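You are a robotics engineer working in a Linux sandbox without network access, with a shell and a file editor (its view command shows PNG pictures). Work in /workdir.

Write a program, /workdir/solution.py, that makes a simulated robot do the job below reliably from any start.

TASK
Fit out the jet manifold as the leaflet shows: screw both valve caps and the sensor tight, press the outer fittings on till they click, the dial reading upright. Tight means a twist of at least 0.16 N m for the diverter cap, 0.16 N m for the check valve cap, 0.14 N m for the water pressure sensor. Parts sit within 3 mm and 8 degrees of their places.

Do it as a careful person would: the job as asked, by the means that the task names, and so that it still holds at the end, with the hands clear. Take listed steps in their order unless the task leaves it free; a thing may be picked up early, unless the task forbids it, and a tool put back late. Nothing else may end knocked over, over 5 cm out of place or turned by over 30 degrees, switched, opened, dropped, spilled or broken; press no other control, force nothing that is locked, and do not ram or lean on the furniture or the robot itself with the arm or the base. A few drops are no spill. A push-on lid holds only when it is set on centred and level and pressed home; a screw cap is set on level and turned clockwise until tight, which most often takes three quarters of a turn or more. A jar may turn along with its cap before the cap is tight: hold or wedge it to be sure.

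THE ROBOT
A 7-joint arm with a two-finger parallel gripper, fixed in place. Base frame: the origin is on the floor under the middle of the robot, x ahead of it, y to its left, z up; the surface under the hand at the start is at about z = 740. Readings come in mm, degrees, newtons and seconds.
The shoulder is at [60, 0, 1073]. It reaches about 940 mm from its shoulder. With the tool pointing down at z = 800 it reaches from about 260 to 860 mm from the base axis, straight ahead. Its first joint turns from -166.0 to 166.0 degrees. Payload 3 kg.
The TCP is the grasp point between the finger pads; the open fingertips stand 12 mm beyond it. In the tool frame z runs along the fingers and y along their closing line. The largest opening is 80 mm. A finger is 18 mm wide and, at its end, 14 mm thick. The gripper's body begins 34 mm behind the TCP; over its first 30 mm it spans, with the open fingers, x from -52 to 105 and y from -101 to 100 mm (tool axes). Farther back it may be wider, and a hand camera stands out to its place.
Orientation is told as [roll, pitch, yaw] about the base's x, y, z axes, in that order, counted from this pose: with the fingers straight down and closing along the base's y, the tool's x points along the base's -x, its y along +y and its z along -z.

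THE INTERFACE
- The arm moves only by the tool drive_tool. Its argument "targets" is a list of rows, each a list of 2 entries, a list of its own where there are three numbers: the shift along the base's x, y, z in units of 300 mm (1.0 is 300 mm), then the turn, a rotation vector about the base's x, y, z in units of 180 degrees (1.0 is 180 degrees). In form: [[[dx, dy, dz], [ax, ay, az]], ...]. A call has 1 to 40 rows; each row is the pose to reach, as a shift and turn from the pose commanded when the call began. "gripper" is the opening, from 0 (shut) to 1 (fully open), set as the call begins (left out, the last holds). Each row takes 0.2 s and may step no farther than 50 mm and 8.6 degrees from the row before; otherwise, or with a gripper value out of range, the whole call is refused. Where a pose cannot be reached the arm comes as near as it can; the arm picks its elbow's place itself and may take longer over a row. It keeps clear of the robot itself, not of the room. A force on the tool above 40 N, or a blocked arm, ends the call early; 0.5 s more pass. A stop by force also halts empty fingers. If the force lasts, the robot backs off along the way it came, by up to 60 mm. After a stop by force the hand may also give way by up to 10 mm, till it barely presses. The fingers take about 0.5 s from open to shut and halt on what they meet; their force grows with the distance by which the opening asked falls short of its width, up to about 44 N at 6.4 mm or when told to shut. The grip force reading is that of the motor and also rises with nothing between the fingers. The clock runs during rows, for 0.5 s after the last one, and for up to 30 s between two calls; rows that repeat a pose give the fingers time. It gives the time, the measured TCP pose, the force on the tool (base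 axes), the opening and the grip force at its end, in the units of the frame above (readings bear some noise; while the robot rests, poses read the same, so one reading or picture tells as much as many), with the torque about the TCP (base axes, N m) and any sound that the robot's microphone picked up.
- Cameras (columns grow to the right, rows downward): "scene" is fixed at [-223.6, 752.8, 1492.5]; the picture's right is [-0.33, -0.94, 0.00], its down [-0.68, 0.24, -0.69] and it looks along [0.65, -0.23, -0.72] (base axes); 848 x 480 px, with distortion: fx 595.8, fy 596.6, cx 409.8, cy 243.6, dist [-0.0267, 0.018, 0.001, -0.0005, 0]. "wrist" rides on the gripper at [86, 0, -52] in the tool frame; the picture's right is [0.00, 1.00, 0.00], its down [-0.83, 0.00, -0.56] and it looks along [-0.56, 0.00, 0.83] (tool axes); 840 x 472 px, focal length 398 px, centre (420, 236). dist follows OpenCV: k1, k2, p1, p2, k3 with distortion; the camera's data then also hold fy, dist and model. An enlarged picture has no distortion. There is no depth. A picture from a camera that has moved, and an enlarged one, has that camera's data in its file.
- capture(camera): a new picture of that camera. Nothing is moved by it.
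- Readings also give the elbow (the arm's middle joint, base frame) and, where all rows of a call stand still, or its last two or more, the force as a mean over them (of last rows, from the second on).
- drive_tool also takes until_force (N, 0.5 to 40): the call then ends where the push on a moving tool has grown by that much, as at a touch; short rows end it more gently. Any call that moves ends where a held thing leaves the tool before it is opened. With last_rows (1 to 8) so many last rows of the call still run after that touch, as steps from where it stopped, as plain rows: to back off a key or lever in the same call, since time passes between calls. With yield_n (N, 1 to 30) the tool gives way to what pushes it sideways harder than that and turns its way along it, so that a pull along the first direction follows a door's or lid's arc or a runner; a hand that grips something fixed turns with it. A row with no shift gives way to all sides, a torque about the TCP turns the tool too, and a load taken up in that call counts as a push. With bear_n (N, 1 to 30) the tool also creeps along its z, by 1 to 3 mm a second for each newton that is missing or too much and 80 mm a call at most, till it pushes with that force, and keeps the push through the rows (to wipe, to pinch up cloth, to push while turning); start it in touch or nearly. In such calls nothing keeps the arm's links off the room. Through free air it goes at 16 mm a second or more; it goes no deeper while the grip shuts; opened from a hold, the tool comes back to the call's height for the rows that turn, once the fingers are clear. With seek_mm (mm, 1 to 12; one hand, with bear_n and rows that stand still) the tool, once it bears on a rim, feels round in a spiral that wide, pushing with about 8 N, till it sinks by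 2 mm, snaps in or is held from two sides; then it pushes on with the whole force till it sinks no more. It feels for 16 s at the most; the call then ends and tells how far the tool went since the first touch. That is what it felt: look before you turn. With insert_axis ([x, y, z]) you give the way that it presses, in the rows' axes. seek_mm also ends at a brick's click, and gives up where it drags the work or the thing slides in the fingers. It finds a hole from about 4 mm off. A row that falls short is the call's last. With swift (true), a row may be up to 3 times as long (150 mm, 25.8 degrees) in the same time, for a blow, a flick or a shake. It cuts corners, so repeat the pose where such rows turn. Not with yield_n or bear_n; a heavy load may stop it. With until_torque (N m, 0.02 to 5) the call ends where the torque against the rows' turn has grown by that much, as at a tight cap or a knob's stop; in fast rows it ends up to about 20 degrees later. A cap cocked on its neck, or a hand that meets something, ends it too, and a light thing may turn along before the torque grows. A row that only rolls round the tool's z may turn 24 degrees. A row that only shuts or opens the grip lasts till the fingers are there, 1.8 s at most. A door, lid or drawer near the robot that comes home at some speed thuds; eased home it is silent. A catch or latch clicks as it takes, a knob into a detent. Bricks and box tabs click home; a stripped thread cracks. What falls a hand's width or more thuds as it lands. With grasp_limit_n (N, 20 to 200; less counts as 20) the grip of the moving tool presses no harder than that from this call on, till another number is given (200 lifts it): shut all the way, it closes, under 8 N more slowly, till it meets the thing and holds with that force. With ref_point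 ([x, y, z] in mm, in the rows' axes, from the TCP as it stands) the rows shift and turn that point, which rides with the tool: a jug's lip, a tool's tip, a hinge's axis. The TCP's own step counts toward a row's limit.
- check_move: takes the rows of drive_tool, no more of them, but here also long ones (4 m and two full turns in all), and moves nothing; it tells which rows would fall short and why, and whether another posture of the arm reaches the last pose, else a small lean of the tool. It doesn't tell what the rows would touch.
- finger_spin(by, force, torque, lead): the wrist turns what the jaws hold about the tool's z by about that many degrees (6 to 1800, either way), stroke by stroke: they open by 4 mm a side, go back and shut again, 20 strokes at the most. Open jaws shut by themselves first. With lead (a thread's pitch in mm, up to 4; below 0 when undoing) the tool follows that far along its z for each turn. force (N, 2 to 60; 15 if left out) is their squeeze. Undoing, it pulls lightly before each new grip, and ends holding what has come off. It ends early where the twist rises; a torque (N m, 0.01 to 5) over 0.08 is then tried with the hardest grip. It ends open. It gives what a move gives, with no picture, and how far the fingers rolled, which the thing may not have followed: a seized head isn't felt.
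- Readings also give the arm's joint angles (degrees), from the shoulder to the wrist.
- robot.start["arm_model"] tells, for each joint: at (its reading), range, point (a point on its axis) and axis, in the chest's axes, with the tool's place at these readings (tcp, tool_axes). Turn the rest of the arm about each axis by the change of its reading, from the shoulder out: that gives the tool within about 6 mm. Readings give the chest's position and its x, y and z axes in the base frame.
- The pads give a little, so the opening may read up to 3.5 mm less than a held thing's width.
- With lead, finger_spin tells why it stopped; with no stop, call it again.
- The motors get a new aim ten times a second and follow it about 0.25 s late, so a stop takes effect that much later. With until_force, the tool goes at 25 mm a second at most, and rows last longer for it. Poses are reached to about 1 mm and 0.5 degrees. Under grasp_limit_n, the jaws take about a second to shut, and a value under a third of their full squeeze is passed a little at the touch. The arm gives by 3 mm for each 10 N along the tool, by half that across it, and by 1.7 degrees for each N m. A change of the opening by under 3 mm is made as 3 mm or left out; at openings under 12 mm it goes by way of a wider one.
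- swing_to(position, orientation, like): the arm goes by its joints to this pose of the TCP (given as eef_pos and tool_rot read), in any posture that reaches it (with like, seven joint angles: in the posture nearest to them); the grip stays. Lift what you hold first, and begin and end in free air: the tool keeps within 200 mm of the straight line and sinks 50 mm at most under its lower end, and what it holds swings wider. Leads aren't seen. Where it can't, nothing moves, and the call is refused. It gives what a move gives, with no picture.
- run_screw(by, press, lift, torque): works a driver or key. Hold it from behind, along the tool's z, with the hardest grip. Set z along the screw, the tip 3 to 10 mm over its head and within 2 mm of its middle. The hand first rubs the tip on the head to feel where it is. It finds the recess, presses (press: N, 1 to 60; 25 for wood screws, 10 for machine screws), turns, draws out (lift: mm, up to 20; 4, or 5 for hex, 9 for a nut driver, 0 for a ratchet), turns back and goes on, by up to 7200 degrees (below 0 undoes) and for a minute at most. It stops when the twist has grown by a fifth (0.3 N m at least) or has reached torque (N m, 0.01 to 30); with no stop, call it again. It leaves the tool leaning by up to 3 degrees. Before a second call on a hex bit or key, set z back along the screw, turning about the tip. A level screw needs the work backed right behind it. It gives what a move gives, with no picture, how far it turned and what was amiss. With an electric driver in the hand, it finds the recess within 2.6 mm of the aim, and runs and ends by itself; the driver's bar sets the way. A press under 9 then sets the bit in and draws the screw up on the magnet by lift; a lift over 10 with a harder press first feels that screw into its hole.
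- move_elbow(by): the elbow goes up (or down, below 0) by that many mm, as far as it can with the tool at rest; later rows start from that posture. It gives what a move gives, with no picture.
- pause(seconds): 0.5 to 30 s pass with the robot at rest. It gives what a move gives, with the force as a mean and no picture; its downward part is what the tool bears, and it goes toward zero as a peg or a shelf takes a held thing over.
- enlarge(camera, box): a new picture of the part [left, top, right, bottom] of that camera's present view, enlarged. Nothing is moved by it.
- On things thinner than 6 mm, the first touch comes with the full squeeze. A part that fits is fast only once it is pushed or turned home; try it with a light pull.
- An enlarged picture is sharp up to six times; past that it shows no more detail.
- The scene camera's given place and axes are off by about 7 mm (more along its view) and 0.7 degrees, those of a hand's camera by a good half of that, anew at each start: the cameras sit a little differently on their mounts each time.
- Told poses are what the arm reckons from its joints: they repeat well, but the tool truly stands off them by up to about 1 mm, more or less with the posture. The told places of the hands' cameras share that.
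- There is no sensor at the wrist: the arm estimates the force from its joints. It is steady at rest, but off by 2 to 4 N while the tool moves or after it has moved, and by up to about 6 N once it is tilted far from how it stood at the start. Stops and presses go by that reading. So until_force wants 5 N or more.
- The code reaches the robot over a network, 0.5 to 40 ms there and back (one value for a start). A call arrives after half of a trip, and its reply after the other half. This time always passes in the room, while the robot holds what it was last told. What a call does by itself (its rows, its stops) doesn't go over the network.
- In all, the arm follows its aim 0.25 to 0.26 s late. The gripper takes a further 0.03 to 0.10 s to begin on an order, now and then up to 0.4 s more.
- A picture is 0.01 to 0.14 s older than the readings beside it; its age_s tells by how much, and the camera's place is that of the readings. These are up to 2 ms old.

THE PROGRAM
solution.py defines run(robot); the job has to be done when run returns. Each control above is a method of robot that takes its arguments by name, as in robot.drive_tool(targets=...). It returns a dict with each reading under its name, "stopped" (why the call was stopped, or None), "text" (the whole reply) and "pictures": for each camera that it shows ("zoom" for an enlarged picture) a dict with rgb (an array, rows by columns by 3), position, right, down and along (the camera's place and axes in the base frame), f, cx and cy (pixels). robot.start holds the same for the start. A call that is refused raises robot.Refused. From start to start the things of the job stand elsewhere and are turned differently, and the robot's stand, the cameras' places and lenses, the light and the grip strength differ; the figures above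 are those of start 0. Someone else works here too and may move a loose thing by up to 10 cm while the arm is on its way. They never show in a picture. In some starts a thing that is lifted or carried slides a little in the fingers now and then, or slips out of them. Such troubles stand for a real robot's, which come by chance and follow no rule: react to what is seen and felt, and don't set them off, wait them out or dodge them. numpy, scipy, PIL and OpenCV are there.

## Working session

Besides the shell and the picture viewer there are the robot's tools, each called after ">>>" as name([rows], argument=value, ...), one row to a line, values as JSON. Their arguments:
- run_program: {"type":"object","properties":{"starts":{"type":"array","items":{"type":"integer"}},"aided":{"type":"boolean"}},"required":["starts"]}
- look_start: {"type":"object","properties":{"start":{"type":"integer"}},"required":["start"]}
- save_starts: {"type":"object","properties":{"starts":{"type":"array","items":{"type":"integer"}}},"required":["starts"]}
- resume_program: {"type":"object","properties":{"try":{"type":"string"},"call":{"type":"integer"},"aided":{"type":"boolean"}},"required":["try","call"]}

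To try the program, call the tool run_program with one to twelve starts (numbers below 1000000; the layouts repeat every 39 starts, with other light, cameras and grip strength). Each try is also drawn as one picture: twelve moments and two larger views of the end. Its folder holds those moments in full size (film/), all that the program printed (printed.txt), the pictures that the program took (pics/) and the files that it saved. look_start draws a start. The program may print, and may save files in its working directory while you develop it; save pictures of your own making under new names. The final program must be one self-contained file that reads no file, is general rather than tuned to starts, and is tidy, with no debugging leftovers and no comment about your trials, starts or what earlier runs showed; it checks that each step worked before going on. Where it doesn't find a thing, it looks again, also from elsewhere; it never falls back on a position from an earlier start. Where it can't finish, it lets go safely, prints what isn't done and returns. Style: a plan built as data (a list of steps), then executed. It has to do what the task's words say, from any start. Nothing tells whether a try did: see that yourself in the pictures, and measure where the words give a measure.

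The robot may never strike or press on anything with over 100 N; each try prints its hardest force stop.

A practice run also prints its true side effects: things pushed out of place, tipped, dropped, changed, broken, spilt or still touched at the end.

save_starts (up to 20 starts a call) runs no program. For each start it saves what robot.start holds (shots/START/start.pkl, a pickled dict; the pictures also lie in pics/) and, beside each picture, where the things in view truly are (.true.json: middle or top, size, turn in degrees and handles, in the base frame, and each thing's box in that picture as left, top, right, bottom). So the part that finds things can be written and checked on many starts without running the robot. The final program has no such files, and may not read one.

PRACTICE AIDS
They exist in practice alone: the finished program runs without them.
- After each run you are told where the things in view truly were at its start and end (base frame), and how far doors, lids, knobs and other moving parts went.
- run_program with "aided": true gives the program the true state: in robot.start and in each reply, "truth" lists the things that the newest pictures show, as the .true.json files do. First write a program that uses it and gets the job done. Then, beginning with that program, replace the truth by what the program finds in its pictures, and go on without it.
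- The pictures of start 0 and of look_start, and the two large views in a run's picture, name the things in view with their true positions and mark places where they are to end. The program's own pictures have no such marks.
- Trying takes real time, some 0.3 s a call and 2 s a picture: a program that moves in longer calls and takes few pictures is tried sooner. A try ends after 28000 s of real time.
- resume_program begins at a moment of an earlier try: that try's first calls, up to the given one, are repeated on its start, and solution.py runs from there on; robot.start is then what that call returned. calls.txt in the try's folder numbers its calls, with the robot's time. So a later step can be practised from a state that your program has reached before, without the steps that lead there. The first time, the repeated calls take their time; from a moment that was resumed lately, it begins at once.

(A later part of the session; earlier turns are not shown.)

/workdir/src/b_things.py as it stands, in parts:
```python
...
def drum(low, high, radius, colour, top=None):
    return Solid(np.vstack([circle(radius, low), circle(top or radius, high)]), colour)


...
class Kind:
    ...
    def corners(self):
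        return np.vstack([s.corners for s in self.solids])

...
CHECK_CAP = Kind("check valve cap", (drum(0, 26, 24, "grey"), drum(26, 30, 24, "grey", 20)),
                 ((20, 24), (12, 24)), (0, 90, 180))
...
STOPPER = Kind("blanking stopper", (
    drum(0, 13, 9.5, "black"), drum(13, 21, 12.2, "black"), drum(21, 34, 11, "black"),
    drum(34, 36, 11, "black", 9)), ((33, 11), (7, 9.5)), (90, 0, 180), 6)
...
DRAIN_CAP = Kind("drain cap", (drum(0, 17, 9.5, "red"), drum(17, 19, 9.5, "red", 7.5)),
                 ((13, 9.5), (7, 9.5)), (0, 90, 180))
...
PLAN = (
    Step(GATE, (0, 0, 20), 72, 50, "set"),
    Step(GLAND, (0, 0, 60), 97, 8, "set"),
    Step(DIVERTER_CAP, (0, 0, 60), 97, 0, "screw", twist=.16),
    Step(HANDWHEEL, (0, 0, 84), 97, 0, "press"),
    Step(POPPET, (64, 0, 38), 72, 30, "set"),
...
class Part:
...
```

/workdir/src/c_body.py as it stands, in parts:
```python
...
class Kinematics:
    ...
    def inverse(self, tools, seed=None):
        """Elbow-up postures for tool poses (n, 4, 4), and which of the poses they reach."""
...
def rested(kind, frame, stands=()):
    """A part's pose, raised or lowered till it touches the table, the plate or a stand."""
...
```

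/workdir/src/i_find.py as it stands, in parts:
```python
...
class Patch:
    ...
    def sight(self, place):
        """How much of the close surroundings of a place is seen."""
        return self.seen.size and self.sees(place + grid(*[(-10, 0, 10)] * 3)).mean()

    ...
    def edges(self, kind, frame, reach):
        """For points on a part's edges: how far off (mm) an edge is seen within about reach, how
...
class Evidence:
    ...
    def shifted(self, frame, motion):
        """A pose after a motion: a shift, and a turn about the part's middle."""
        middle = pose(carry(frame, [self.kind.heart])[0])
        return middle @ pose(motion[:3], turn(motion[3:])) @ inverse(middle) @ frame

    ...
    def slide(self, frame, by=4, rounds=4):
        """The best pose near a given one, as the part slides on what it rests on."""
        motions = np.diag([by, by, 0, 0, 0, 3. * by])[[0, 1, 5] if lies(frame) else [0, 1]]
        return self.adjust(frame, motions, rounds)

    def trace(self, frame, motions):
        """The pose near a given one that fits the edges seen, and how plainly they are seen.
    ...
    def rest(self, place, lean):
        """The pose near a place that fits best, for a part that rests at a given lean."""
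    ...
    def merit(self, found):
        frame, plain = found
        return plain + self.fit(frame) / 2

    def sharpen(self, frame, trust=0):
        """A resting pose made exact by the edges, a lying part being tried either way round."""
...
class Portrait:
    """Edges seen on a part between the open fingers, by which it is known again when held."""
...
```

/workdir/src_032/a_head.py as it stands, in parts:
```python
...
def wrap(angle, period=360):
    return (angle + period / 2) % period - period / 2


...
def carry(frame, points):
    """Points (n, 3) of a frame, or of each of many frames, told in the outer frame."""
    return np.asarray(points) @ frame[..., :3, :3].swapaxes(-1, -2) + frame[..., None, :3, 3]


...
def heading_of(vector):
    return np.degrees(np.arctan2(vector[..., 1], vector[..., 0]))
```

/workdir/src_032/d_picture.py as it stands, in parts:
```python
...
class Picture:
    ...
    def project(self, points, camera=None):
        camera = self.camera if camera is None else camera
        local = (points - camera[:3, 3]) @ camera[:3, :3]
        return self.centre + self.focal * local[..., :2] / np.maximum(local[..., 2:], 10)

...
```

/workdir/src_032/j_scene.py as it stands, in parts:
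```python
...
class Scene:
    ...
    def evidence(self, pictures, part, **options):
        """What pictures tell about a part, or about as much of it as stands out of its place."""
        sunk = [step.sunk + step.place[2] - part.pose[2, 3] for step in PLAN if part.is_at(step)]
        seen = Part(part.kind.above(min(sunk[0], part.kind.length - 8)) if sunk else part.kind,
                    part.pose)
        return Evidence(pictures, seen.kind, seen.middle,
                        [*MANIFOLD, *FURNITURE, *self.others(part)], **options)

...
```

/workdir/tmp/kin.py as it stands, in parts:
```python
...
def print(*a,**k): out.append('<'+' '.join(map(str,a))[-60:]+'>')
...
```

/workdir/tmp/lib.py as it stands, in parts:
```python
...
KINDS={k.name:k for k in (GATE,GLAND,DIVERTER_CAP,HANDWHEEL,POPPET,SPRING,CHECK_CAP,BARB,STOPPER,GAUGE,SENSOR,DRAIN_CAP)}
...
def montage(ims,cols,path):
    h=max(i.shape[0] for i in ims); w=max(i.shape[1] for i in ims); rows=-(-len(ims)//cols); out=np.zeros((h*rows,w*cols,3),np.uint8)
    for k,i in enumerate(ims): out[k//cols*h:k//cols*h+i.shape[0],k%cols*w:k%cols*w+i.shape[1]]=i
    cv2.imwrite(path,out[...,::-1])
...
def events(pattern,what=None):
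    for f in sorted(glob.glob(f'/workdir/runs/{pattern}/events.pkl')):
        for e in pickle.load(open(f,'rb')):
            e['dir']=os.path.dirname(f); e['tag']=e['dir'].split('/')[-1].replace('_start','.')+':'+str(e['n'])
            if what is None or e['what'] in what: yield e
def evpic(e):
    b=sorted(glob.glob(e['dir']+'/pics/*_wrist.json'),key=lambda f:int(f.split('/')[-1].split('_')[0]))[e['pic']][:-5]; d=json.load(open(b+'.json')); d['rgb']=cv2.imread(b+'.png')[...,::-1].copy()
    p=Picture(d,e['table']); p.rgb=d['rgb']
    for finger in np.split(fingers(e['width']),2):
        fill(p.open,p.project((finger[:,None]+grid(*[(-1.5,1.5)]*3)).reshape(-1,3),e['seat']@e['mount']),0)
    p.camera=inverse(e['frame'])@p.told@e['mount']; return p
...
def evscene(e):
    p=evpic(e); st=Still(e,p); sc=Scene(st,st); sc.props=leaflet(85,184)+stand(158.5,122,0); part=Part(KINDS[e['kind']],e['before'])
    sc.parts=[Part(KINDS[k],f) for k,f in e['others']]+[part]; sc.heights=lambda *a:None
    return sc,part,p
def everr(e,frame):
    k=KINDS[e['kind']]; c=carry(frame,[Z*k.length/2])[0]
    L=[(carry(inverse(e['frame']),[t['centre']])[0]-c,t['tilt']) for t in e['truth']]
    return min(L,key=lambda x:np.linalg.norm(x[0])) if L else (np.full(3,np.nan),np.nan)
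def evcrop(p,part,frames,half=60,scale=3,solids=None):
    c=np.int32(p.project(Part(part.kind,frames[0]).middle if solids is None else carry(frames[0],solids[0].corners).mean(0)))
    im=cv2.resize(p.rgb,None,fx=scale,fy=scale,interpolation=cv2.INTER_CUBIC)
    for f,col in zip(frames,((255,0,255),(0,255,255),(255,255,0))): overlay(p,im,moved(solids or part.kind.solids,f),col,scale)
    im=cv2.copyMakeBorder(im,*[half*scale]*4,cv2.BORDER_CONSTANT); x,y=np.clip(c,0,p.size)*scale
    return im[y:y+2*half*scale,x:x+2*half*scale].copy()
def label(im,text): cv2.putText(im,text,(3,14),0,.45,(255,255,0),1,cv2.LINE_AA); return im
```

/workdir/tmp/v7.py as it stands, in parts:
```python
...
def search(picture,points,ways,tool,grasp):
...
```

```bash
cd /workdir && cat > tmp/dc1.py <<'EOF'
exec(open('/workdir/tmp/lib.py').read())
E=[e for e in events('033_start102') if e['kind']=='drain cap']
print([(e['what'],e['pic']) for e in E])
ims=[]
e0=next(e for e in E if e['pic']==190); e1=next(e for e in E if e['pic']==193)
for base,k in [(e0,188),(e0,189),(e0,190),(e0,191),(e1,193),(e1,194),(e1,195),(e1,215),(e1,216),(e1,217)]:
    e=dict(base,pic=k); p=evpic(e); c=np.int32(p.project(Part(DRAIN_CAP,base['after']).middle))
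    im=cv2.copyMakeBorder(p.rgb,*[50]*4,cv2.BORDER_CONSTANT)[c[1]:c[1]+100,c[0]:c[0]+100]
    ims.append(label(cv2.resize(im,None,fx=3,fy=3,interpolation=cv2.INTER_CUBIC),str(k)))
montage(ims,5,'tmp/dc1.png')
EOF
python3 tmp/dc1.py; python3 - <<'EOF'
exec(open('/workdir/tmp/lib.py').read())
from collections import Counter
C=Counter()
for e in events('*',('look',)):
    if e['kind'] not in ('hose barb','blanking stopper','water pressure sensor'):
        t=everr(e,e['after'])[1]
        if t>20: C[e['kind'],round(t/10)*10,e['dir'].split('/')[-1]]+=1
print(sorted(C.items()))
EOF
```

```text
[('look', 176), ('reach', 177), ('hover', 178), ('hover', 179), ('inspect', 180), ('look', 190), ('reach', 191), ('hover', 192), ('look', 193), ('look', 194), ('look', 195), ('look', 196), ('look', 197), ('look', 198), ('inspect', 199), ('look', 217), ('reach', 218), ('hover', 219), ('inspect', 220), ('inspect', 227)]
[(('check valve cap', 90, '023_start21'), 3), (('check valve cap', 90, '023_start25'), 1), (('check valve cap', 90, '023_start26'), 2), (('check valve cap', 180, '023_start21'), 1), (('check valve cap', 180, '023_start25'), 1), (('check valve cap', 180, '023_start26'), 1), (('check valve poppet', 100, '022_start15'), 7), (('coil spring', 90, '023_start19'), 3), (('coil spring', 90, '023_start20'), 3), (('coil spring', 90, '023_start33'), 2), (('coil spring', 90, '027_start50'), 3), (('coil spring', 180, '023_start19'), 1), (('diverter gate', 90, '023_start25'), 1), (('diverter gate', 90, '023_start34'), 2), (('diverter gate', 90, '024_start7'), 2), (('diverter gate', 90, '025_start27'), 4), (('diverter gate', 90, '027_start43'), 5), (('drain cap', 90, '023_start19'), 3), (('drain cap', 90, '027_start40'), 2), (('drain cap', 90, '033_start102'), 7), (('pressure gauge', 60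, '021_start28'), 1), (('pressure gauge', 60, '026_start35'), 2), (('pressure gauge', 60, '026_start64'), 1), (('pressure gauge', 90, '021_start28'), 2), (('pressure gauge', 90, '026_start64'), 2), (('stem gland', 130, '023_start34'), 2), (('stem gland', 180, '023_start34'), 7), (('valve handwheel', 60, '023_start21'), 2), (('valve handwheel', 60, '027_start46'), 3), (('valve handwheel', 60, '027_start73'), 3), (('valve handwheel', 90, '027_start46'), 1), (('valve handwheel', 180, '023_start21'), 2), (('valve handwheel', 180, '027_start46'), 2), (('valve handwheel', 180, '027_start73'), 2)]
```

View /workdir/tmp/dc1.png

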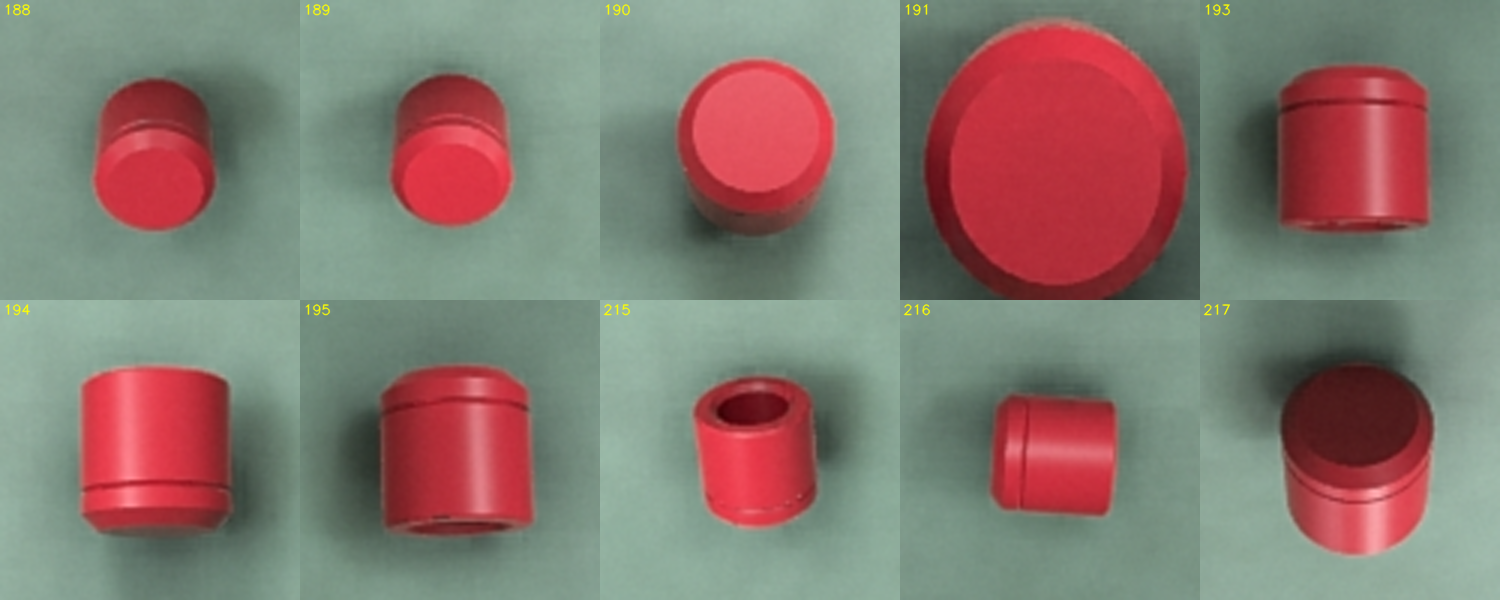

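```bash
cd /workdir && cat > tmp/dc2.py <<'EOF'
exec(open('/workdir/tmp/lib.py').read())
import dataclasses
from collections import defaultdict
names=sys.argv[1].split(',')
ALT={'drain cap':{'old':DRAIN_CAP.solids,
 'groove':(drum(0,14.2,9.5,'red'),drum(14.2,17,9.5,'red'),drum(17,19,9.5,'red',7.5)),
 'groove+bore':(drum(0,.1,5.8,'red'),drum(0,14.2,9.5,'red'),drum(14.2,17,9.5,'red'),drum(17,19,9.5,'red',7.5)),
 'g2+bore':(drum(0,.1,5.8,'red'),drum(0,14.2,9.5,'red'),drum(14.2,19,9.5,'red',8.2))}}
R=defaultdict(list); seen=defaultdict(int)
for e in events('0[23]*',('look',)):
    if e['kind'] not in names: continue
    err,t=everr(e,e['after'])
    if not np.linalg.norm(err)<4: continue
    k0=KINDS[e['kind']]; true=min(k0.rests,key=lambda r:abs(r-t))
    if abs(true-t)>12: continue
    seen[e['kind'],true]+=1
    if seen[e['kind'],true]>14: continue
    sc,part,p=evscene(e); part.pose=e['after']
    ev=sc.evidence([p],part,slack=20)
    if not ev.patches: continue
    for name,solids in ALT.get(e['kind'],{'old':k0.solids}).items():
        ev.kind=dataclasses.replace(k0,solids=solids)
        m={r:ev.merit(f:=ev.sharpen(ev.rest(part.middle,r))) for r in k0.rests}
        if len(m)>1: R[e['kind'],true,name].append(m[true]-max(v for r,v in m.items() if r!=true))
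        if true%180:
            a=ev.rest(part.middle,true); b=ev.slide(rested(ev.kind,ev.shifted(a,np.r_[0,0,0,Z*180])),3,3)
            one,other=(ev.trace(g,np.diag([3,3,.4,2,2,8])) for g in (a,b)); d=ev.merit(one)-ev.merit(other)
            h=heading_of((one if d>0 else other)[0][:3,2]); tt=min(e['truth'],key=lambda t:np.linalg.norm(carry(inverse(e['frame']),[t['centre']])[0]-part.middle))
            R[e['kind'],true,name+' flip'].append(abs(d)); R[e['kind'],true,name+' dir'].append(wrap(h+heading_of(e['frame'][:3,0])-tt['yaw'])/100)
for k in sorted(R): print(k,np.round(R[k] if 'dir' in k[2] or 'flip' in k[2] else sorted(R[k]),2))
EOF
(python3 tmp/dc2.py "drain cap,blanking stopper" > tmp/a.txt 2>&1 & python3 tmp/dc2.py "check valve cap,valve handwheel,stem gland,pressure gauge" > tmp/b.txt 2>&1; wait); cat tmp/a.txt tmp/b.txt
```

```text
('blanking stopper', 0, 'old') [-0.04 -0.    0.    0.01  0.03]
('blanking stopper', 90, 'old') [0.08 0.1  0.1  0.11 0.14 0.16 0.16 0.16 0.16 0.2  0.21 0.26 0.32 0.38]
('blanking stopper', 90, 'old dir') [-0.91  0.94 -0.9  -0.9  -0.91 -0.9  -0.89 -0.91 -0.93 -0.93 -0.9  -0.9  -0.91  0.81]
('blanking stopper', 90, 'old flip') [0.09 0.01 0.03 0.02 0.09 0.02 0.08 0.07 0.09 0.08 0.07 0.09 0.08 0.01]
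('drain cap', 0, 'g2+bore') [0.01 0.06 0.06 0.06 0.08 0.09 0.09 0.1  0.1  0.11 0.11 0.12 0.12 0.22]
('drain cap', 0, 'groove') [-0.03 -0.02 -0.    0.01  0.06  0.07  0.08  0.08  0.09  0.09  0.1   0.11  0.13  0.2 ]
('drain cap', 0, 'groove+bore') [0.05 0.08 0.08 0.08 0.09 0.12 0.12 0.13 0.13 0.15 0.15 0.16 0.16 0.35]
('drain cap', 0, 'old') [-0.06 -0.04 -0.04 -0.02  0.01  0.03  0.04  0.04  0.05  0.05  0.05  0.06  0.07  0.16]
('drain cap', 90, 'g2+bore') [0.   0.01 0.04 0.05 0.12 0.15 0.18 0.19 0.19 0.2  0.23 0.27]
('drain cap', 90, 'g2+bore dir') [ 0.9   0.9   0.91  0.9   0.92 -0.92 -1.8  -0.9  -1.78 -0.92 -1.79 -0.89]
('drain cap', 90, 'g2+bore flip') [0.19 0.09 0.06 0.19 0.08 0.17 0.13 0.12 0.1  0.15 0.11 0.  ]
('drain cap', 90, 'groove') [-0.03  0.07  0.08  0.1   0.14  0.15  0.15  0.16  0.16  0.19  0.2   0.22]
('drain cap', 90, 'groove dir') [ 0.91  0.9   0.93  0.9   0.92 -0.91 -0.92 -0.89  0.01 -0.9  -0.91  0.9 ]
('drain cap', 90, 'groove flip') [0.18 0.1  0.11 0.21 0.06 0.19 0.05 0.18 0.   0.16 0.06 0.01]
('drain cap', 90, 'groove+bore') [0.01 0.03 0.08 0.13 0.13 0.15 0.16 0.17 0.18 0.22 0.23 0.24]
('drain cap', 90, 'groove+bore dir') [ 0.91  0.9   0.93  0.89  0.92 -0.93  0.   -0.9   0.02 -0.9  -0.91 -0.89]
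('drain cap', 90, 'groove+bore flip') [0.2  0.1  0.07 0.22 0.09 0.2  0.02 0.17 0.03 0.17 0.07 0.05]
('drain cap', 90, 'old') [0.07 0.09 0.09 0.14 0.15 0.18 0.18 0.18 0.19 0.2  0.23 0.24]
('drain cap', 90, 'old dir') [ 0.9   0.9   0.92  0.9  -0.9  -0.91  0.89 -0.89  0.89 -0.89  0.9   0.9 ]
('drain cap', 90, 'old flip') [0.13 0.07 0.1  0.17 0.02 0.14 0.04 0.14 0.01 0.12 0.03 0.05]
('check valve cap', 0, 'old') [0.04 0.05 0.05 0.06 0.06 0.07 0.08 0.09 0.11 0.14 0.16 0.17 0.18 0.18]
('check valve cap', 90, 'old') [0.07 0.11 0.11 0.26 0.28]
('check valve cap', 90, 'old dir') [ 0.9  -0.91  0.91 -0.91 -0.9 ]
('check valve cap', 90, 'old flip') [0.2  0.03 0.02 0.02 0.02]
('check valve cap', 180, 'old') [0.09 0.11 0.12]
('pressure gauge', 0, 'old') [0.05 0.07 0.08 0.08 0.11 0.12 0.12 0.12 0.13 0.13 0.14 0.2  0.21 0.21]
('pressure gauge', 55, 'old') [0.04 0.17 0.27 0.27]
('pressure gauge', 55, 'old dir') [-1.6   1.29  1.28 -0.51]
('pressure gauge', 55, 'old flip') [0.31 0.3  0.28 0.25]
('pressure gauge', 90, 'old') [0.   0.14 0.16 0.3 ]
('pressure gauge', 90, 'old dir') [ 0.91 -0.97 -0.84 -0.92]
('pressure gauge', 90, 'old flip') [0.42 0.26 0.12 0.24]
('stem gland', 0, 'old') [-0.17 -0.14 -0.13  0.01  0.12  0.12  0.16  0.17  0.18  0.21  0.22  0.24  0.3   0.3 ]
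('valve handwheel', 0, 'old') [-0.02 -0.    0.    0.01  0.01  0.01  0.01  0.01  0.02  0.02  0.02  0.03  0.03  0.08]
('valve handwheel', 55, 'old') [-0.04 -0.    0.01  0.03  0.03  0.1   0.11]
('valve handwheel', 55, 'old dir') [ 0.2   0.99 -0.93  0.84  0.97  0.45  0.95]
('valve handwheel', 55, 'old flip') [0.01 0.01 0.1  0.01 0.21 0.02 0.26]
('valve handwheel', 90, 'old') [0.2]
('valve handwheel', 90, 'old dir') [0.91]
('valve handwheel', 90, 'old flip') [0.26]
('valve handwheel', 180, 'old') [0.05 0.11 0.14 0.16 0.3  0.32]
```

```bash
cd /workdir && python3 - <<'EOF'
import glob,re
from collections import defaultdict
R=defaultdict(list)
rests={'r gate':(0,90),'gland':(0,131,180),'dwheel':(0,180,55,90),'poppet':(0,102),'spring':(0,90),'ve cap':(0,90,180),'e barb':(96,0),'topper':(90,0,180),'gauge':(0,90,55,180),'sensor':(90,0),'in cap':(0,90,180)}
for f in sorted(glob.glob('runs/0[23]*/log.txt')):
    for l in open(f):
        m=re.search(r'examine\s+(.*?) at.* tilt (\d+)/(\d+)( OFF)?( TILT)? (.*)$',l)
        if not m or m[1].strip() not in rests: continue
        k=m[1].strip(); t=int(m[2]); v=list(map(float,m[6].split()))[1:]
        if len(v)!=len(rests[k]) or m[4] and not m[5]: continue
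        i=min(range(len(v)),key=lambda i:abs(rests[k][i]-t)); j=max((j for j in range(len(v)) if j!=i),key=lambda j:v[j])
        R[k,rests[k][i]].append((round(v[i]-v[j],2),rests[k][j],f.split('/')[1].replace('_start','.')))
for k in sorted(R): 
    L=sorted(R[k]); print(k,len(L),L[:4],'median',L[len(L)//2][0])
EOF
```

```text
Traceback (most recent call last):
  File "<stdin>", line 9, in <module>
ValueError: could not convert string to float: 'spin'
```

```bash
cd /workdir && cat > tmp/exstat.py <<'EOF'
import glob,re
from collections import defaultdict
R=defaultdict(list)
rests={'r gate':(0,90),'gland':(0,131,180),'dwheel':(0,180,55,90),'poppet':(0,102),'spring':(0,90),'ve cap':(0,90,180),'e barb':(96,0),'opper':(90,0,180),'topper':(90,0,180),'gauge':(0,90,55,180),'sensor':(90,0),'in cap':(0,90,180)}
for f in sorted(glob.glob('runs/0[23]*/log.txt')):
    for l in open(f):
        m=re.search(r'examine\s+(.*?) at.* tilt (\d+)/(\d+)(?: spin -?\d+)?( OFF)?( TILT)? (.*)$',l)
        if not m or m[1].strip() not in rests: continue
        k=m[1].strip(); t=int(m[2]); v=list(map(float,m[6].split()))[1:]
        if len(v)!=len(rests[k]) or m[4] and not m[5]: continue
        i=min(range(len(v)),key=lambda i:abs(rests[k][i]-t)); j=max((j for j in range(len(v)) if j!=i),key=lambda j:v[j])
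        R[k,rests[k][i]].append((round(v[i]-v[j],2),rests[k][j],f.split('/')[1].replace('_start','.')))
for k in sorted(R): 
    L=sorted(R[k]); print(k,len(L),L[:4],'median',L[len(L)//2][0])
EOF
python3 tmp/exstat.py
```

```text
('dwheel', 0) 3 [(0.07, 55, '024.7'), (0.08, 55, '025.29'), (0.09, 55, '033.103')] median 0.08
('dwheel', 55) 1 [(0.25, 90, '027.73')] median 0.25
('dwheel', 90) 1 [(0.26, 55, '027.46')] median 0.26
('dwheel', 180) 3 [(0.17, 55, '027.46'), (0.2, 55, '027.46'), (0.2, 55, '027.73')] median 0.2
('e barb', 96) 63 [(0.13, 0, '027.41'), (0.28, 0, '025.35'), (0.3, 0, '025.35'), (0.31, 0, '025.35')] median 0.45
('gauge', 55) 1 [(0.28, 90, '026.35')] median 0.28
('gauge', 90) 2 [(0.28, 55, '026.64'), (0.28, 55, '027.73')] median 0.28
('gland', 0) 5 [(0.16, 131, '027.49'), (0.25, 131, '025.29'), (0.27, 180, '033.81'), (0.29, 131, '033.76')] median 0.27
('in cap', 0) 2 [(-0.02, 180, '027.40'), (-0.01, 180, '033.102')] median -0.01
('in cap', 90) 1 [(0.13, 180, '033.102')] median 0.13
('poppet', 0) 1 [(0.61, 102, '024.18')] median 0.61
('r gate', 0) 11 [(0.2, 90, '026.42'), (0.26, 90, '027.49'), (0.3, 90, '026.38'), (0.3, 90, '027.40')] median 0.32
('r gate', 90) 6 [(0.24, 0, '027.43'), (0.25, 0, '027.43'), (0.26, 0, '025.27'), (0.26, 0, '025.27')] median 0.26
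('sensor', 0) 1 [(0.34, 90, '025.30')] median 0.34
('sensor', 90) 6 [(0.4, 0, '026.38'), (0.4, 0, '026.61'), (0.41, 0, '024.9'), (0.41, 0, '025.36')] median 0.41
('spring', 0) 4 [(0.23, 90, '024.18'), (0.25, 90, '024.18'), (0.28, 90, '027.49'), (0.37, 90, '033.102')] median 0.28
('spring', 90) 1 [(0.13, 0, '027.50')] median 0.13
('topper', 90) 17 [(0.17, 180, '026.42'), (0.17, 180, '033.95'), (0.18, 180, '027.41'), (0.2, 180, '027.41')] median 0.28
('ve cap', 0) 2 [(0.08, 180, '026.27'), (0.12, 180, '027.73')] median 0.12
```

```bash
cd /workdir && grep -B12 -A12 "MISHAP the blanking stopper did not click" runs/033_start102/log.txt | cut -c1-190; cat > tmp/cc1.py <<'EOF'
exec(open('/workdir/tmp/lib.py').read())
ims=[]
for e in events('023*',('look',)):
    if e['kind']!='check valve cap': continue
    err,t=everr(e,e['after'])
    if t>20 or len(ims)<1:
        p=evpic(e); part=Part(CHECK_CAP,e['after'])
        ims.append(label(evcrop(p,part,[e['after']],half=100,scale=1,solids=[drum(0,.1,20.5,None)]) if 0 else cv2.resize(evcrop(p,part,[e['after']],half=100,scale=2,solids=[drum(15,15.1,.1,None),drum(0,.1,20.5,None)]),(300,300)),f"{e['tag']} {t}"))
montage(ims[:10],5,'tmp/cc1.png')
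EOF
python3 tmp/cc1.py
```

```text
650 1065s p118 hover topper at(163.2 -6.3 115.6) h36 moved(-0.1 0.0 -0.1)(-0.0 0.0 0.0) err(22.0 -0.4 -10.0) tilt 36/6 OFF TILT 0.34
650 1065s p118 replan 14.933
655 1070s p119 slid 0.2501263 0.26108602 [-0.5  0.3 12.   0. ]
655 1070s p119 hover topper at(176.5 -0.4 103.5) h30 moved(-0.1 0.0 -0.2)(-0.0 0.1 0.0) err(21.2 -0.1 -9.1) tilt 30/0 OFF TILT 0.37
656 1071s p119 entry topper at(176.5 -0.3 94.6) h30  err(21.5 -0.3 -10.3) tilt 30/0 OFF TILT
657 1073s p119 touch topper at(176.1 0.6 89.3) h30  err(20.6 0.2 -10.2) tilt 34/0 OFF TILT 70.21 58.00 0.00
658 1074s p119 touch topper at(176.0 0.5 89.4) h30  err(19.8 -0.5 -9.6) tilt 36/0 OFF TILT 70.31 58.00 0.00
659 1079s p119   seek the tool went since the first touch: [6.5, -1.3, -6.3] stopped in row 3: it sank and bears again, or is held from two sides; the commanded pose is now the measured one
659 1079s p119   ! drive_tool None stopped in row 3: it sank and bears again, or is held from two sides; the commanded pose is now the measured one
659 1079s p119 touch topper at(177.2 6.8 83.8) h31  err(17.6 -0.6 -10.7) tilt 49/1 OFF TILT 64.72 58.00 1.00
660 1081s p119 touch topper at(177.4 8.7 81.0) h31  err(16.1 0.3 -11.7) tilt 51/1 OFF TILT 62.00 58.00 0.00
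661 1082s p119 touch topper at(177.5 8.3 81.5) h31  err(15.8 0.3 -11.0) tilt 53/1 OFF TILT 62.46 58.00 0.00
672 1092s p119 MISHAP the blanking stopper did not click
677 1096s p120 slid 0.29776362 0.33374333 [-3.  -0.6 13.  -2. ]
677 1096s p120 hover topper at(177.7 13.7 74.1) h30 moved(0.0 0.0 0.0)(-0.0 -0.0 0.0) err(14.2 -0.8 -12.6) tilt 61/0 OFF TILT 0.35
682 1103s p121 slid 0.2839658 0.32001522 [-3.  -0.3 12.  -2. ]
682 1103s p121 hover topper at(270.3 -190.7 49.5) h30 moved(-0.0 -0.0 -0.1)(0.0 -0.3 0.0) err(14.8 -0.5 -12.3) tilt 61/0 OFF TILT 0.32
684 1107s p121 down topper at(270.0 -190.2 16.6) h29  err(13.9 -1.1 -12.7) tilt 60/0 OFF TILT -2.39
693 1121s p122 inspect topper at(176.0 -0.0 76.9) h6  err(56.9 -181.4 58.8) tilt 90/0 OFF TILT -0.18 0.29 -0.66
714 1145s p129 stock 14
721 1160s p131 examine topper at(268.3 -161.4 12.2) h2  err(1.6 0.5 0.5) tilt 90/90 0.44 0.63 0.29 0.31
721 1160s p131 choose blanking stopper [5.]
725 1167s p132 look topper at(269.7 -160.0 12.2) h27 moved(1.4 1.1 -0.8)(0.5 0.1 0.9) err(-2.4 0.0 1.7) tilt 90/90 0.53 0.36
729 1171s p133 reach topper at(269.7 -159.9 12.5) h27  err(-2.4 0.0 1.9) tilt 90/90 OFF 0.53 0.38
730 1172s p133 shut topper at(269.7 -159.9 12.5) h27  err(-2.4 0.0 1.9) tilt 90/90 OFF 22.10 22.00
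```

View /workdir/tmp/cc1.png

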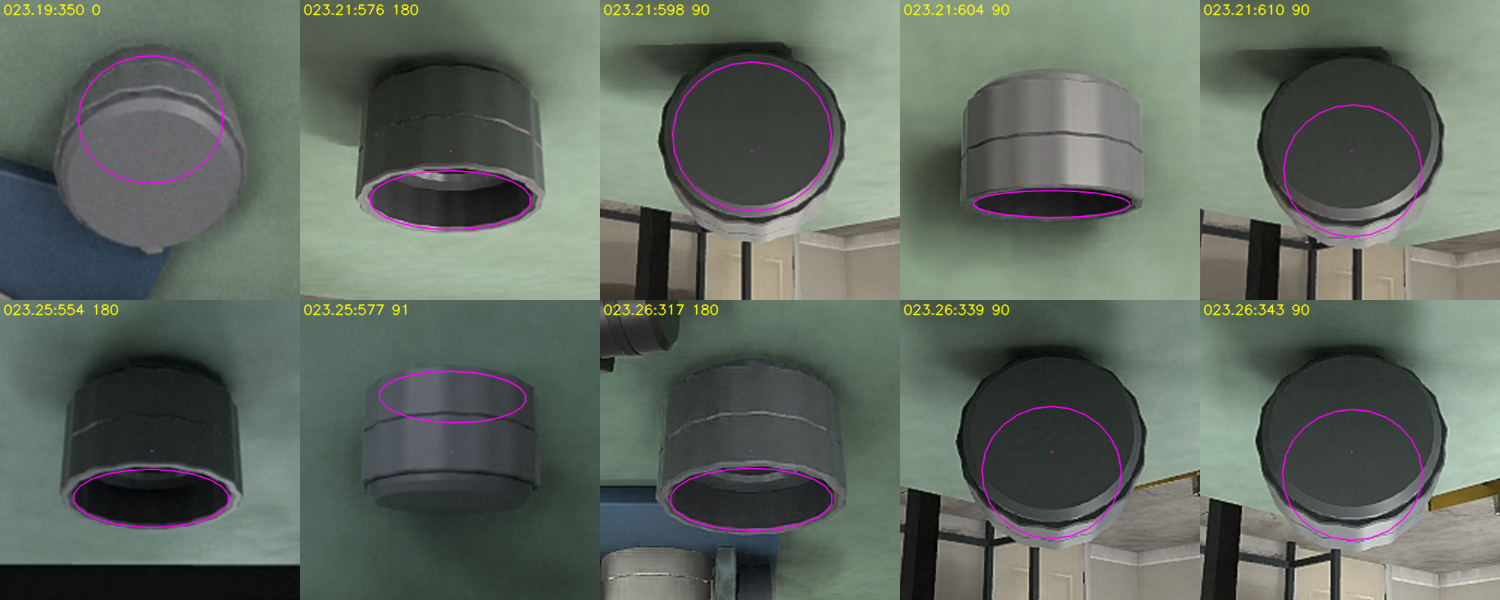

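```bash
cd /workdir && grep -B30 "MISHAP the blanking stopper did not click" runs/033_start102/log.txt | head -19 | cut -c1-190; cat > tmp/st1.py <<'EOF'
exec(open('/workdir/tmp/lib.py').read())
ims=[]
for e in events('033_start102'):
    if e['kind']=='blanking stopper' and 114<=e['pic']<=121:
        p=evpic(e); part=Part(STOPPER,e['after'])
        ims.append(label(cv2.resize(evcrop(p,part,[e['after']],half=130,scale=1),(320,320)),f"{e['tag']} {e['what']} p{e['pic']}"))
montage(ims[:8],4,'tmp/st1.png')
EOF
python3 tmp/st1.py
```

```text
582 982s p103 touch topper at(175.9 -0.3 80.4) h45  err(1.2 0.6 0.9) tilt 1/0 spin -20 61.31 58.00 0.00
586 986s p103 pressed 10.0 59.9 [-6.  3. 20.] 0
593 995s p104 inspect topper at(176.0 0.1 78.1) h6  err(1.0 -0.2 1.1) tilt 0/0 spin -1 1.08 0.57 0.25
596 998s p105 inspect topper at(176.0 0.1 77.9) h6  err(0.9 0.4 1.0) tilt 0/0 spin -1 0.88 0.54 0.19
596 998s p105 MISHAP the blanking stopper is not seen to be home
604 1007s p106 inspect topper at(176.0 0.1 77.9) h6  err(0.6 -0.8 0.9) tilt 0/0 spin 1 0.83 0.53 0.21
625 1032s p113 stock 14
629 1041s p114 look topper at(176.7 0.5 77.9) h0 moved(-0.7 0.5 0.0)(0.0 0.0 0.0) err(0.5 -1.4 1.0) tilt 0/0 spin 1 0.52 0.25
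633 1046s p115 reach topper at(176.7 0.7 77.7) h0  err(0.5 -1.6 0.8) tilt 0/0 spin 1 0.58 0.12
634 1047s p115 shut topper at(176.7 0.7 77.7) h0  err(0.5 -1.6 0.8) tilt 0/0 spin 1 22.10 22.00
635 1048s p115   ! drive_tool pop None
640 1056s p116 slid 0.113847606 0.18783432 [-4.8 -0.3 12.  19. ]
640 1056s p116 hover topper at(168.2 -3.2 101.6) h0 moved(-0.2 -0.0 -0.3)(0.0 0.3 -0.0) err(7.9 0.5 -1.2) tilt 0/20 spin 2 OFF TILT 0.33
640 1056s p116 replan 19.432
645 1061s p117 slid 0.06806565 0.16723646 [ 8.2  0.3  5.  16. ]
645 1061s p117 hover topper at(177.0 -0.5 91.3) h20 moved(-0.1 -0.0 -0.1)(0.0 0.2 -0.0) err(3.1 0.9 -12.3) tilt 19/16 spin 2 OFF 0.41
645 1061s p117 replan 16.158
650 1065s p118 slid 0.0861382 0.3395062 [-9.8  0.6 12.  -6. ]
650 1065s p118 hover topper at(163.2 -6.3 115.6) h36 moved(-0.1 0.0 -0.1)(-0.0 0.0 0.0) err(22.0 -0.4 -10.0) tilt 36/6 OFF TILT 0.34
```

View /workdir/tmp/st1.png

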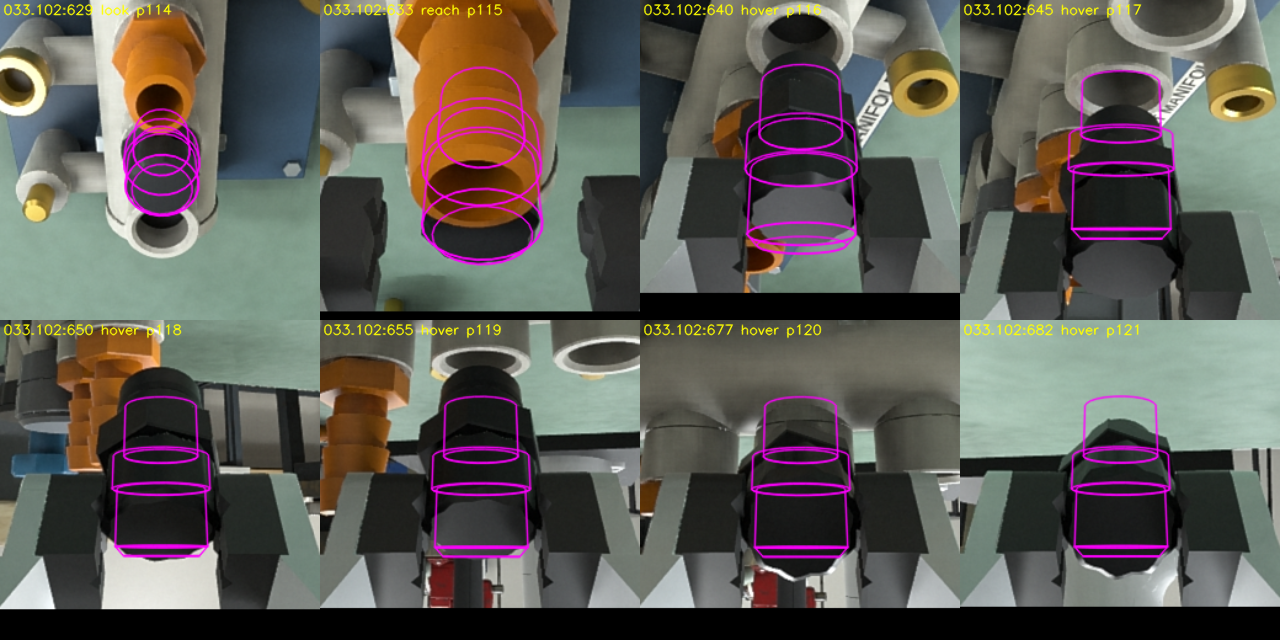

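```bash
cd /workdir && python3 - <<'EOF'
import glob,re
L=[]
for f in sorted(glob.glob('runs/02[4-7]*/log.txt')+glob.glob('runs/033*/log.txt')):
    T=open(f).read().split('\n')
    for a,b in zip(T,T[1:]):
        m=re.search(r'slid (\S+) (\S+) (\[.*\])',a)
        if m and float(m[2])>float(m[1])+.07:
            e=re.search(r'hover\s+(.*?) at.*err\((.*?)\) tilt (\S+)',b)
            if e: L.append((float(m[2]),float(m[1]),f.split('/')[1],e[1],m[3],e[2],e[3]))
print(len(L))
for l in sorted(L): 
    err=sum(float(x)**2 for x in l[5].split())**.5
    if l[0]<.36 or err>3: print(f'{l[0]:.2f} {l[1]:.2f}',*l[2:],'BAD'*(err>3))
EOF
cat > tmp/sg.py <<'EOF'
exec(open('/workdir/tmp/lib.py').read())
out=[]
for e in events('033*',('reach',)):
    sc,part,p=evscene(e); part.pose=e['after']; ev=sc.evidence([p],part)
    s=ev.patches[0].sight(part.middle) if ev.patches else 0
    n=len(Portrait(ev.patches[0],part).points) if ev.patches else 0
    out.append((round(float(s),2),n,e['tag'],e['kind'][-7:],any(map(part.is_at,PLAN))))
out.sort(); print(len(out),np.percentile([o[0] for o in out],[5,10,25,50])); print(*out[:16],sep='\n')
EOF
python3 tmp/sg.py
```

```text
21
0.09 0.02 027_start73 ve cap [ 10.   0.  10. -15.] 86.0 17.2 107.0 0/12 BAD
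0.10 0.02 026_start73 e barb [-5.2 -0.6 -1.  -2. ] -4.9 7.8 8.5 89/98 BAD
0.11 0.00 027_start50 topper [-9.5  0.  13.   0. ] -10.7 -105.1 62.0 90/17 BAD
0.11 0.02 027_start73 e barb [-5.2 -0.6  5.  -5. ] 0.5 6.2 4.2 94/101 BAD
0.12 0.01 027_start47 e barb [-10.2  -0.6  13.   -7. ] 38.7 0.9 -7.8 28/7 BAD
0.14 0.05 027_start40 in cap [-8.5 -0.6 13.  14. ] 74.0 6.5 95.8 0/15 BAD
0.16 0.04 027_start50 topper [ 7.2 -0.6 12.  15. ] -30.2 -1.0 25.1 90/105 BAD
0.17 0.07 033_start102 topper [ 8.2  0.3  5.  16. ] 3.1 0.9 -12.3 19/16 BAD
0.18 0.09 024_start18 r gate [10.2  0.6  5.   4. ] -3.4 -0.2 3.9 1/3 BAD
0.19 0.09 027_start47 e barb [ 1.5 -0.3 13.  14. ] 10.2 0.3 -3.5 23/14 BAD
0.19 0.11 033_start102 topper [-4.8 -0.3 12.  19. ] 7.9 0.5 -1.2 0/20 BAD
0.24 0.13 033_start76 ve cap [4.2 0.6 4.  2. ] 1.2 0.2 -0.8 2/3 
0.26 0.09 026_start59 ve cap [6.8 0.  5.  0. ] 0.5 -0.5 0.2 0/1 
0.30 0.16 027_start47 e barb [  3.    0.6   4.  -15. ] -0.0 -0.7 -0.3 19/15 
0.30 0.12 026_start63 e barb [  5.8   0.6  -5.  -12. ] 1.7 -1.6 -1.5 82/84 
0.34 0.09 033_start102 topper [-9.8  0.6 12.  -6. ] 22.0 -0.4 -10.0 36/6 BAD
0.35 0.24 025_start27 poppet [ 10.2   0.3   4.  -11. ] -1.0 -0.8 -3.0 0/11 BAD
145 [0.786 0.85  0.96  1.   ]
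(0.0, 0, '033.76:41', ' spring', False)
(0.15, 162, '033.102:633', 'stopper', True)
(0.37, 169, '033.103:82', 'stopper', False)
(0.41, 210, '033.95:540', 'se barb', True)
(0.7, 296, '033.91:41', 'se barb', False)
(0.7, 298, '033.95:676', 'se barb', False)
(0.74, 297, '033.102:758', 'se barb', False)
(0.78, 300, '033.81:61', 'stopper', False)
(0.81, 297, '033.95:322', 'se barb', False)
(0.81, 298, '033.91:486', 'stopper', False)
(0.81, 300, '033.81:461', 'se barb', False)
(0.81, 300, '033.81:790', ' sensor', False)
(0.85, 294, '033.103:696', 'se barb', False)
(0.85, 295, '033.103:488', 'se barb', False)
(0.85, 297, '033.81:226', 'ndwheel', False)
(0.85, 299, '033.95:624', 'stopper', False)
```

```bash
cd /workdir && cat > tmp/cc2.py <<'EOF'
exec(open('/workdir/tmp/lib.py').read())
import dataclasses
from collections import defaultdict
kind=KINDS[sys.argv[1]]; R=defaultdict(list); n=0
zs=np.arange(10,16.1,.5) if kind is CHECK_CAP else np.arange(12.5,16.1,.5); r=kind.solids[0].corners[0,0]
for e in events('0[23]*',('look',)):
    if e['kind']!=kind.name: continue
    err,t=everr(e,e['after'])
    if not np.linalg.norm(err)<3 or (t<20 and (n:=n+1)>12): continue
    sc,part,p=evscene(e); part.pose=e['after']; ev=sc.evidence([p],part)
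    if not ev.patches: continue
    if t<20 or t>160:
        for z in zs:
            k=dataclasses.replace(kind,solids=(drum(0,z,r,'grey'),drum(z,kind.solids[0].corners[-1,2],r,'grey'),kind.solids[1]))
            R['z',z].append(ev.patches[0].edges(k,e['after'],.7)[:,1].mean())
    if t>160:
        for b in np.arange(19,22.1,.5):
            k=dataclasses.replace(kind,solids=(drum(0,.1,b,'grey'),*kind.solids)); R['b',b].append(ev.patches[0].edges(k,e['after'],.7)[:,1].mean())
print(kind.name,*[f'{k[0]}{k[1]}:{np.mean(v):.3f}' for k,v in R.items()])
EOF
(python3 tmp/cc2.py "check valve cap" & python3 tmp/cc2.py "drain cap"; wait)
```

```text
check valve cap z10.0:0.484 z10.5:0.486 z11.0:0.489 z11.5:0.495 z12.0:0.497 z12.5:0.495 z13.0:0.495 z13.5:0.492 z14.0:0.487 z14.5:0.483 z15.0:0.481 z15.5:0.478 z16.0:0.476 b19.0:0.548 b19.5:0.544 b20.0:0.545 b20.5:0.558 b21.0:0.573 b21.5:0.579 b22.0:0.571
drain cap z12.5:0.720 z13.0:0.733 z13.5:0.735 z14.0:0.728 z14.5:0.730 z15.0:0.732 z15.5:0.731 z16.0:0.743
```

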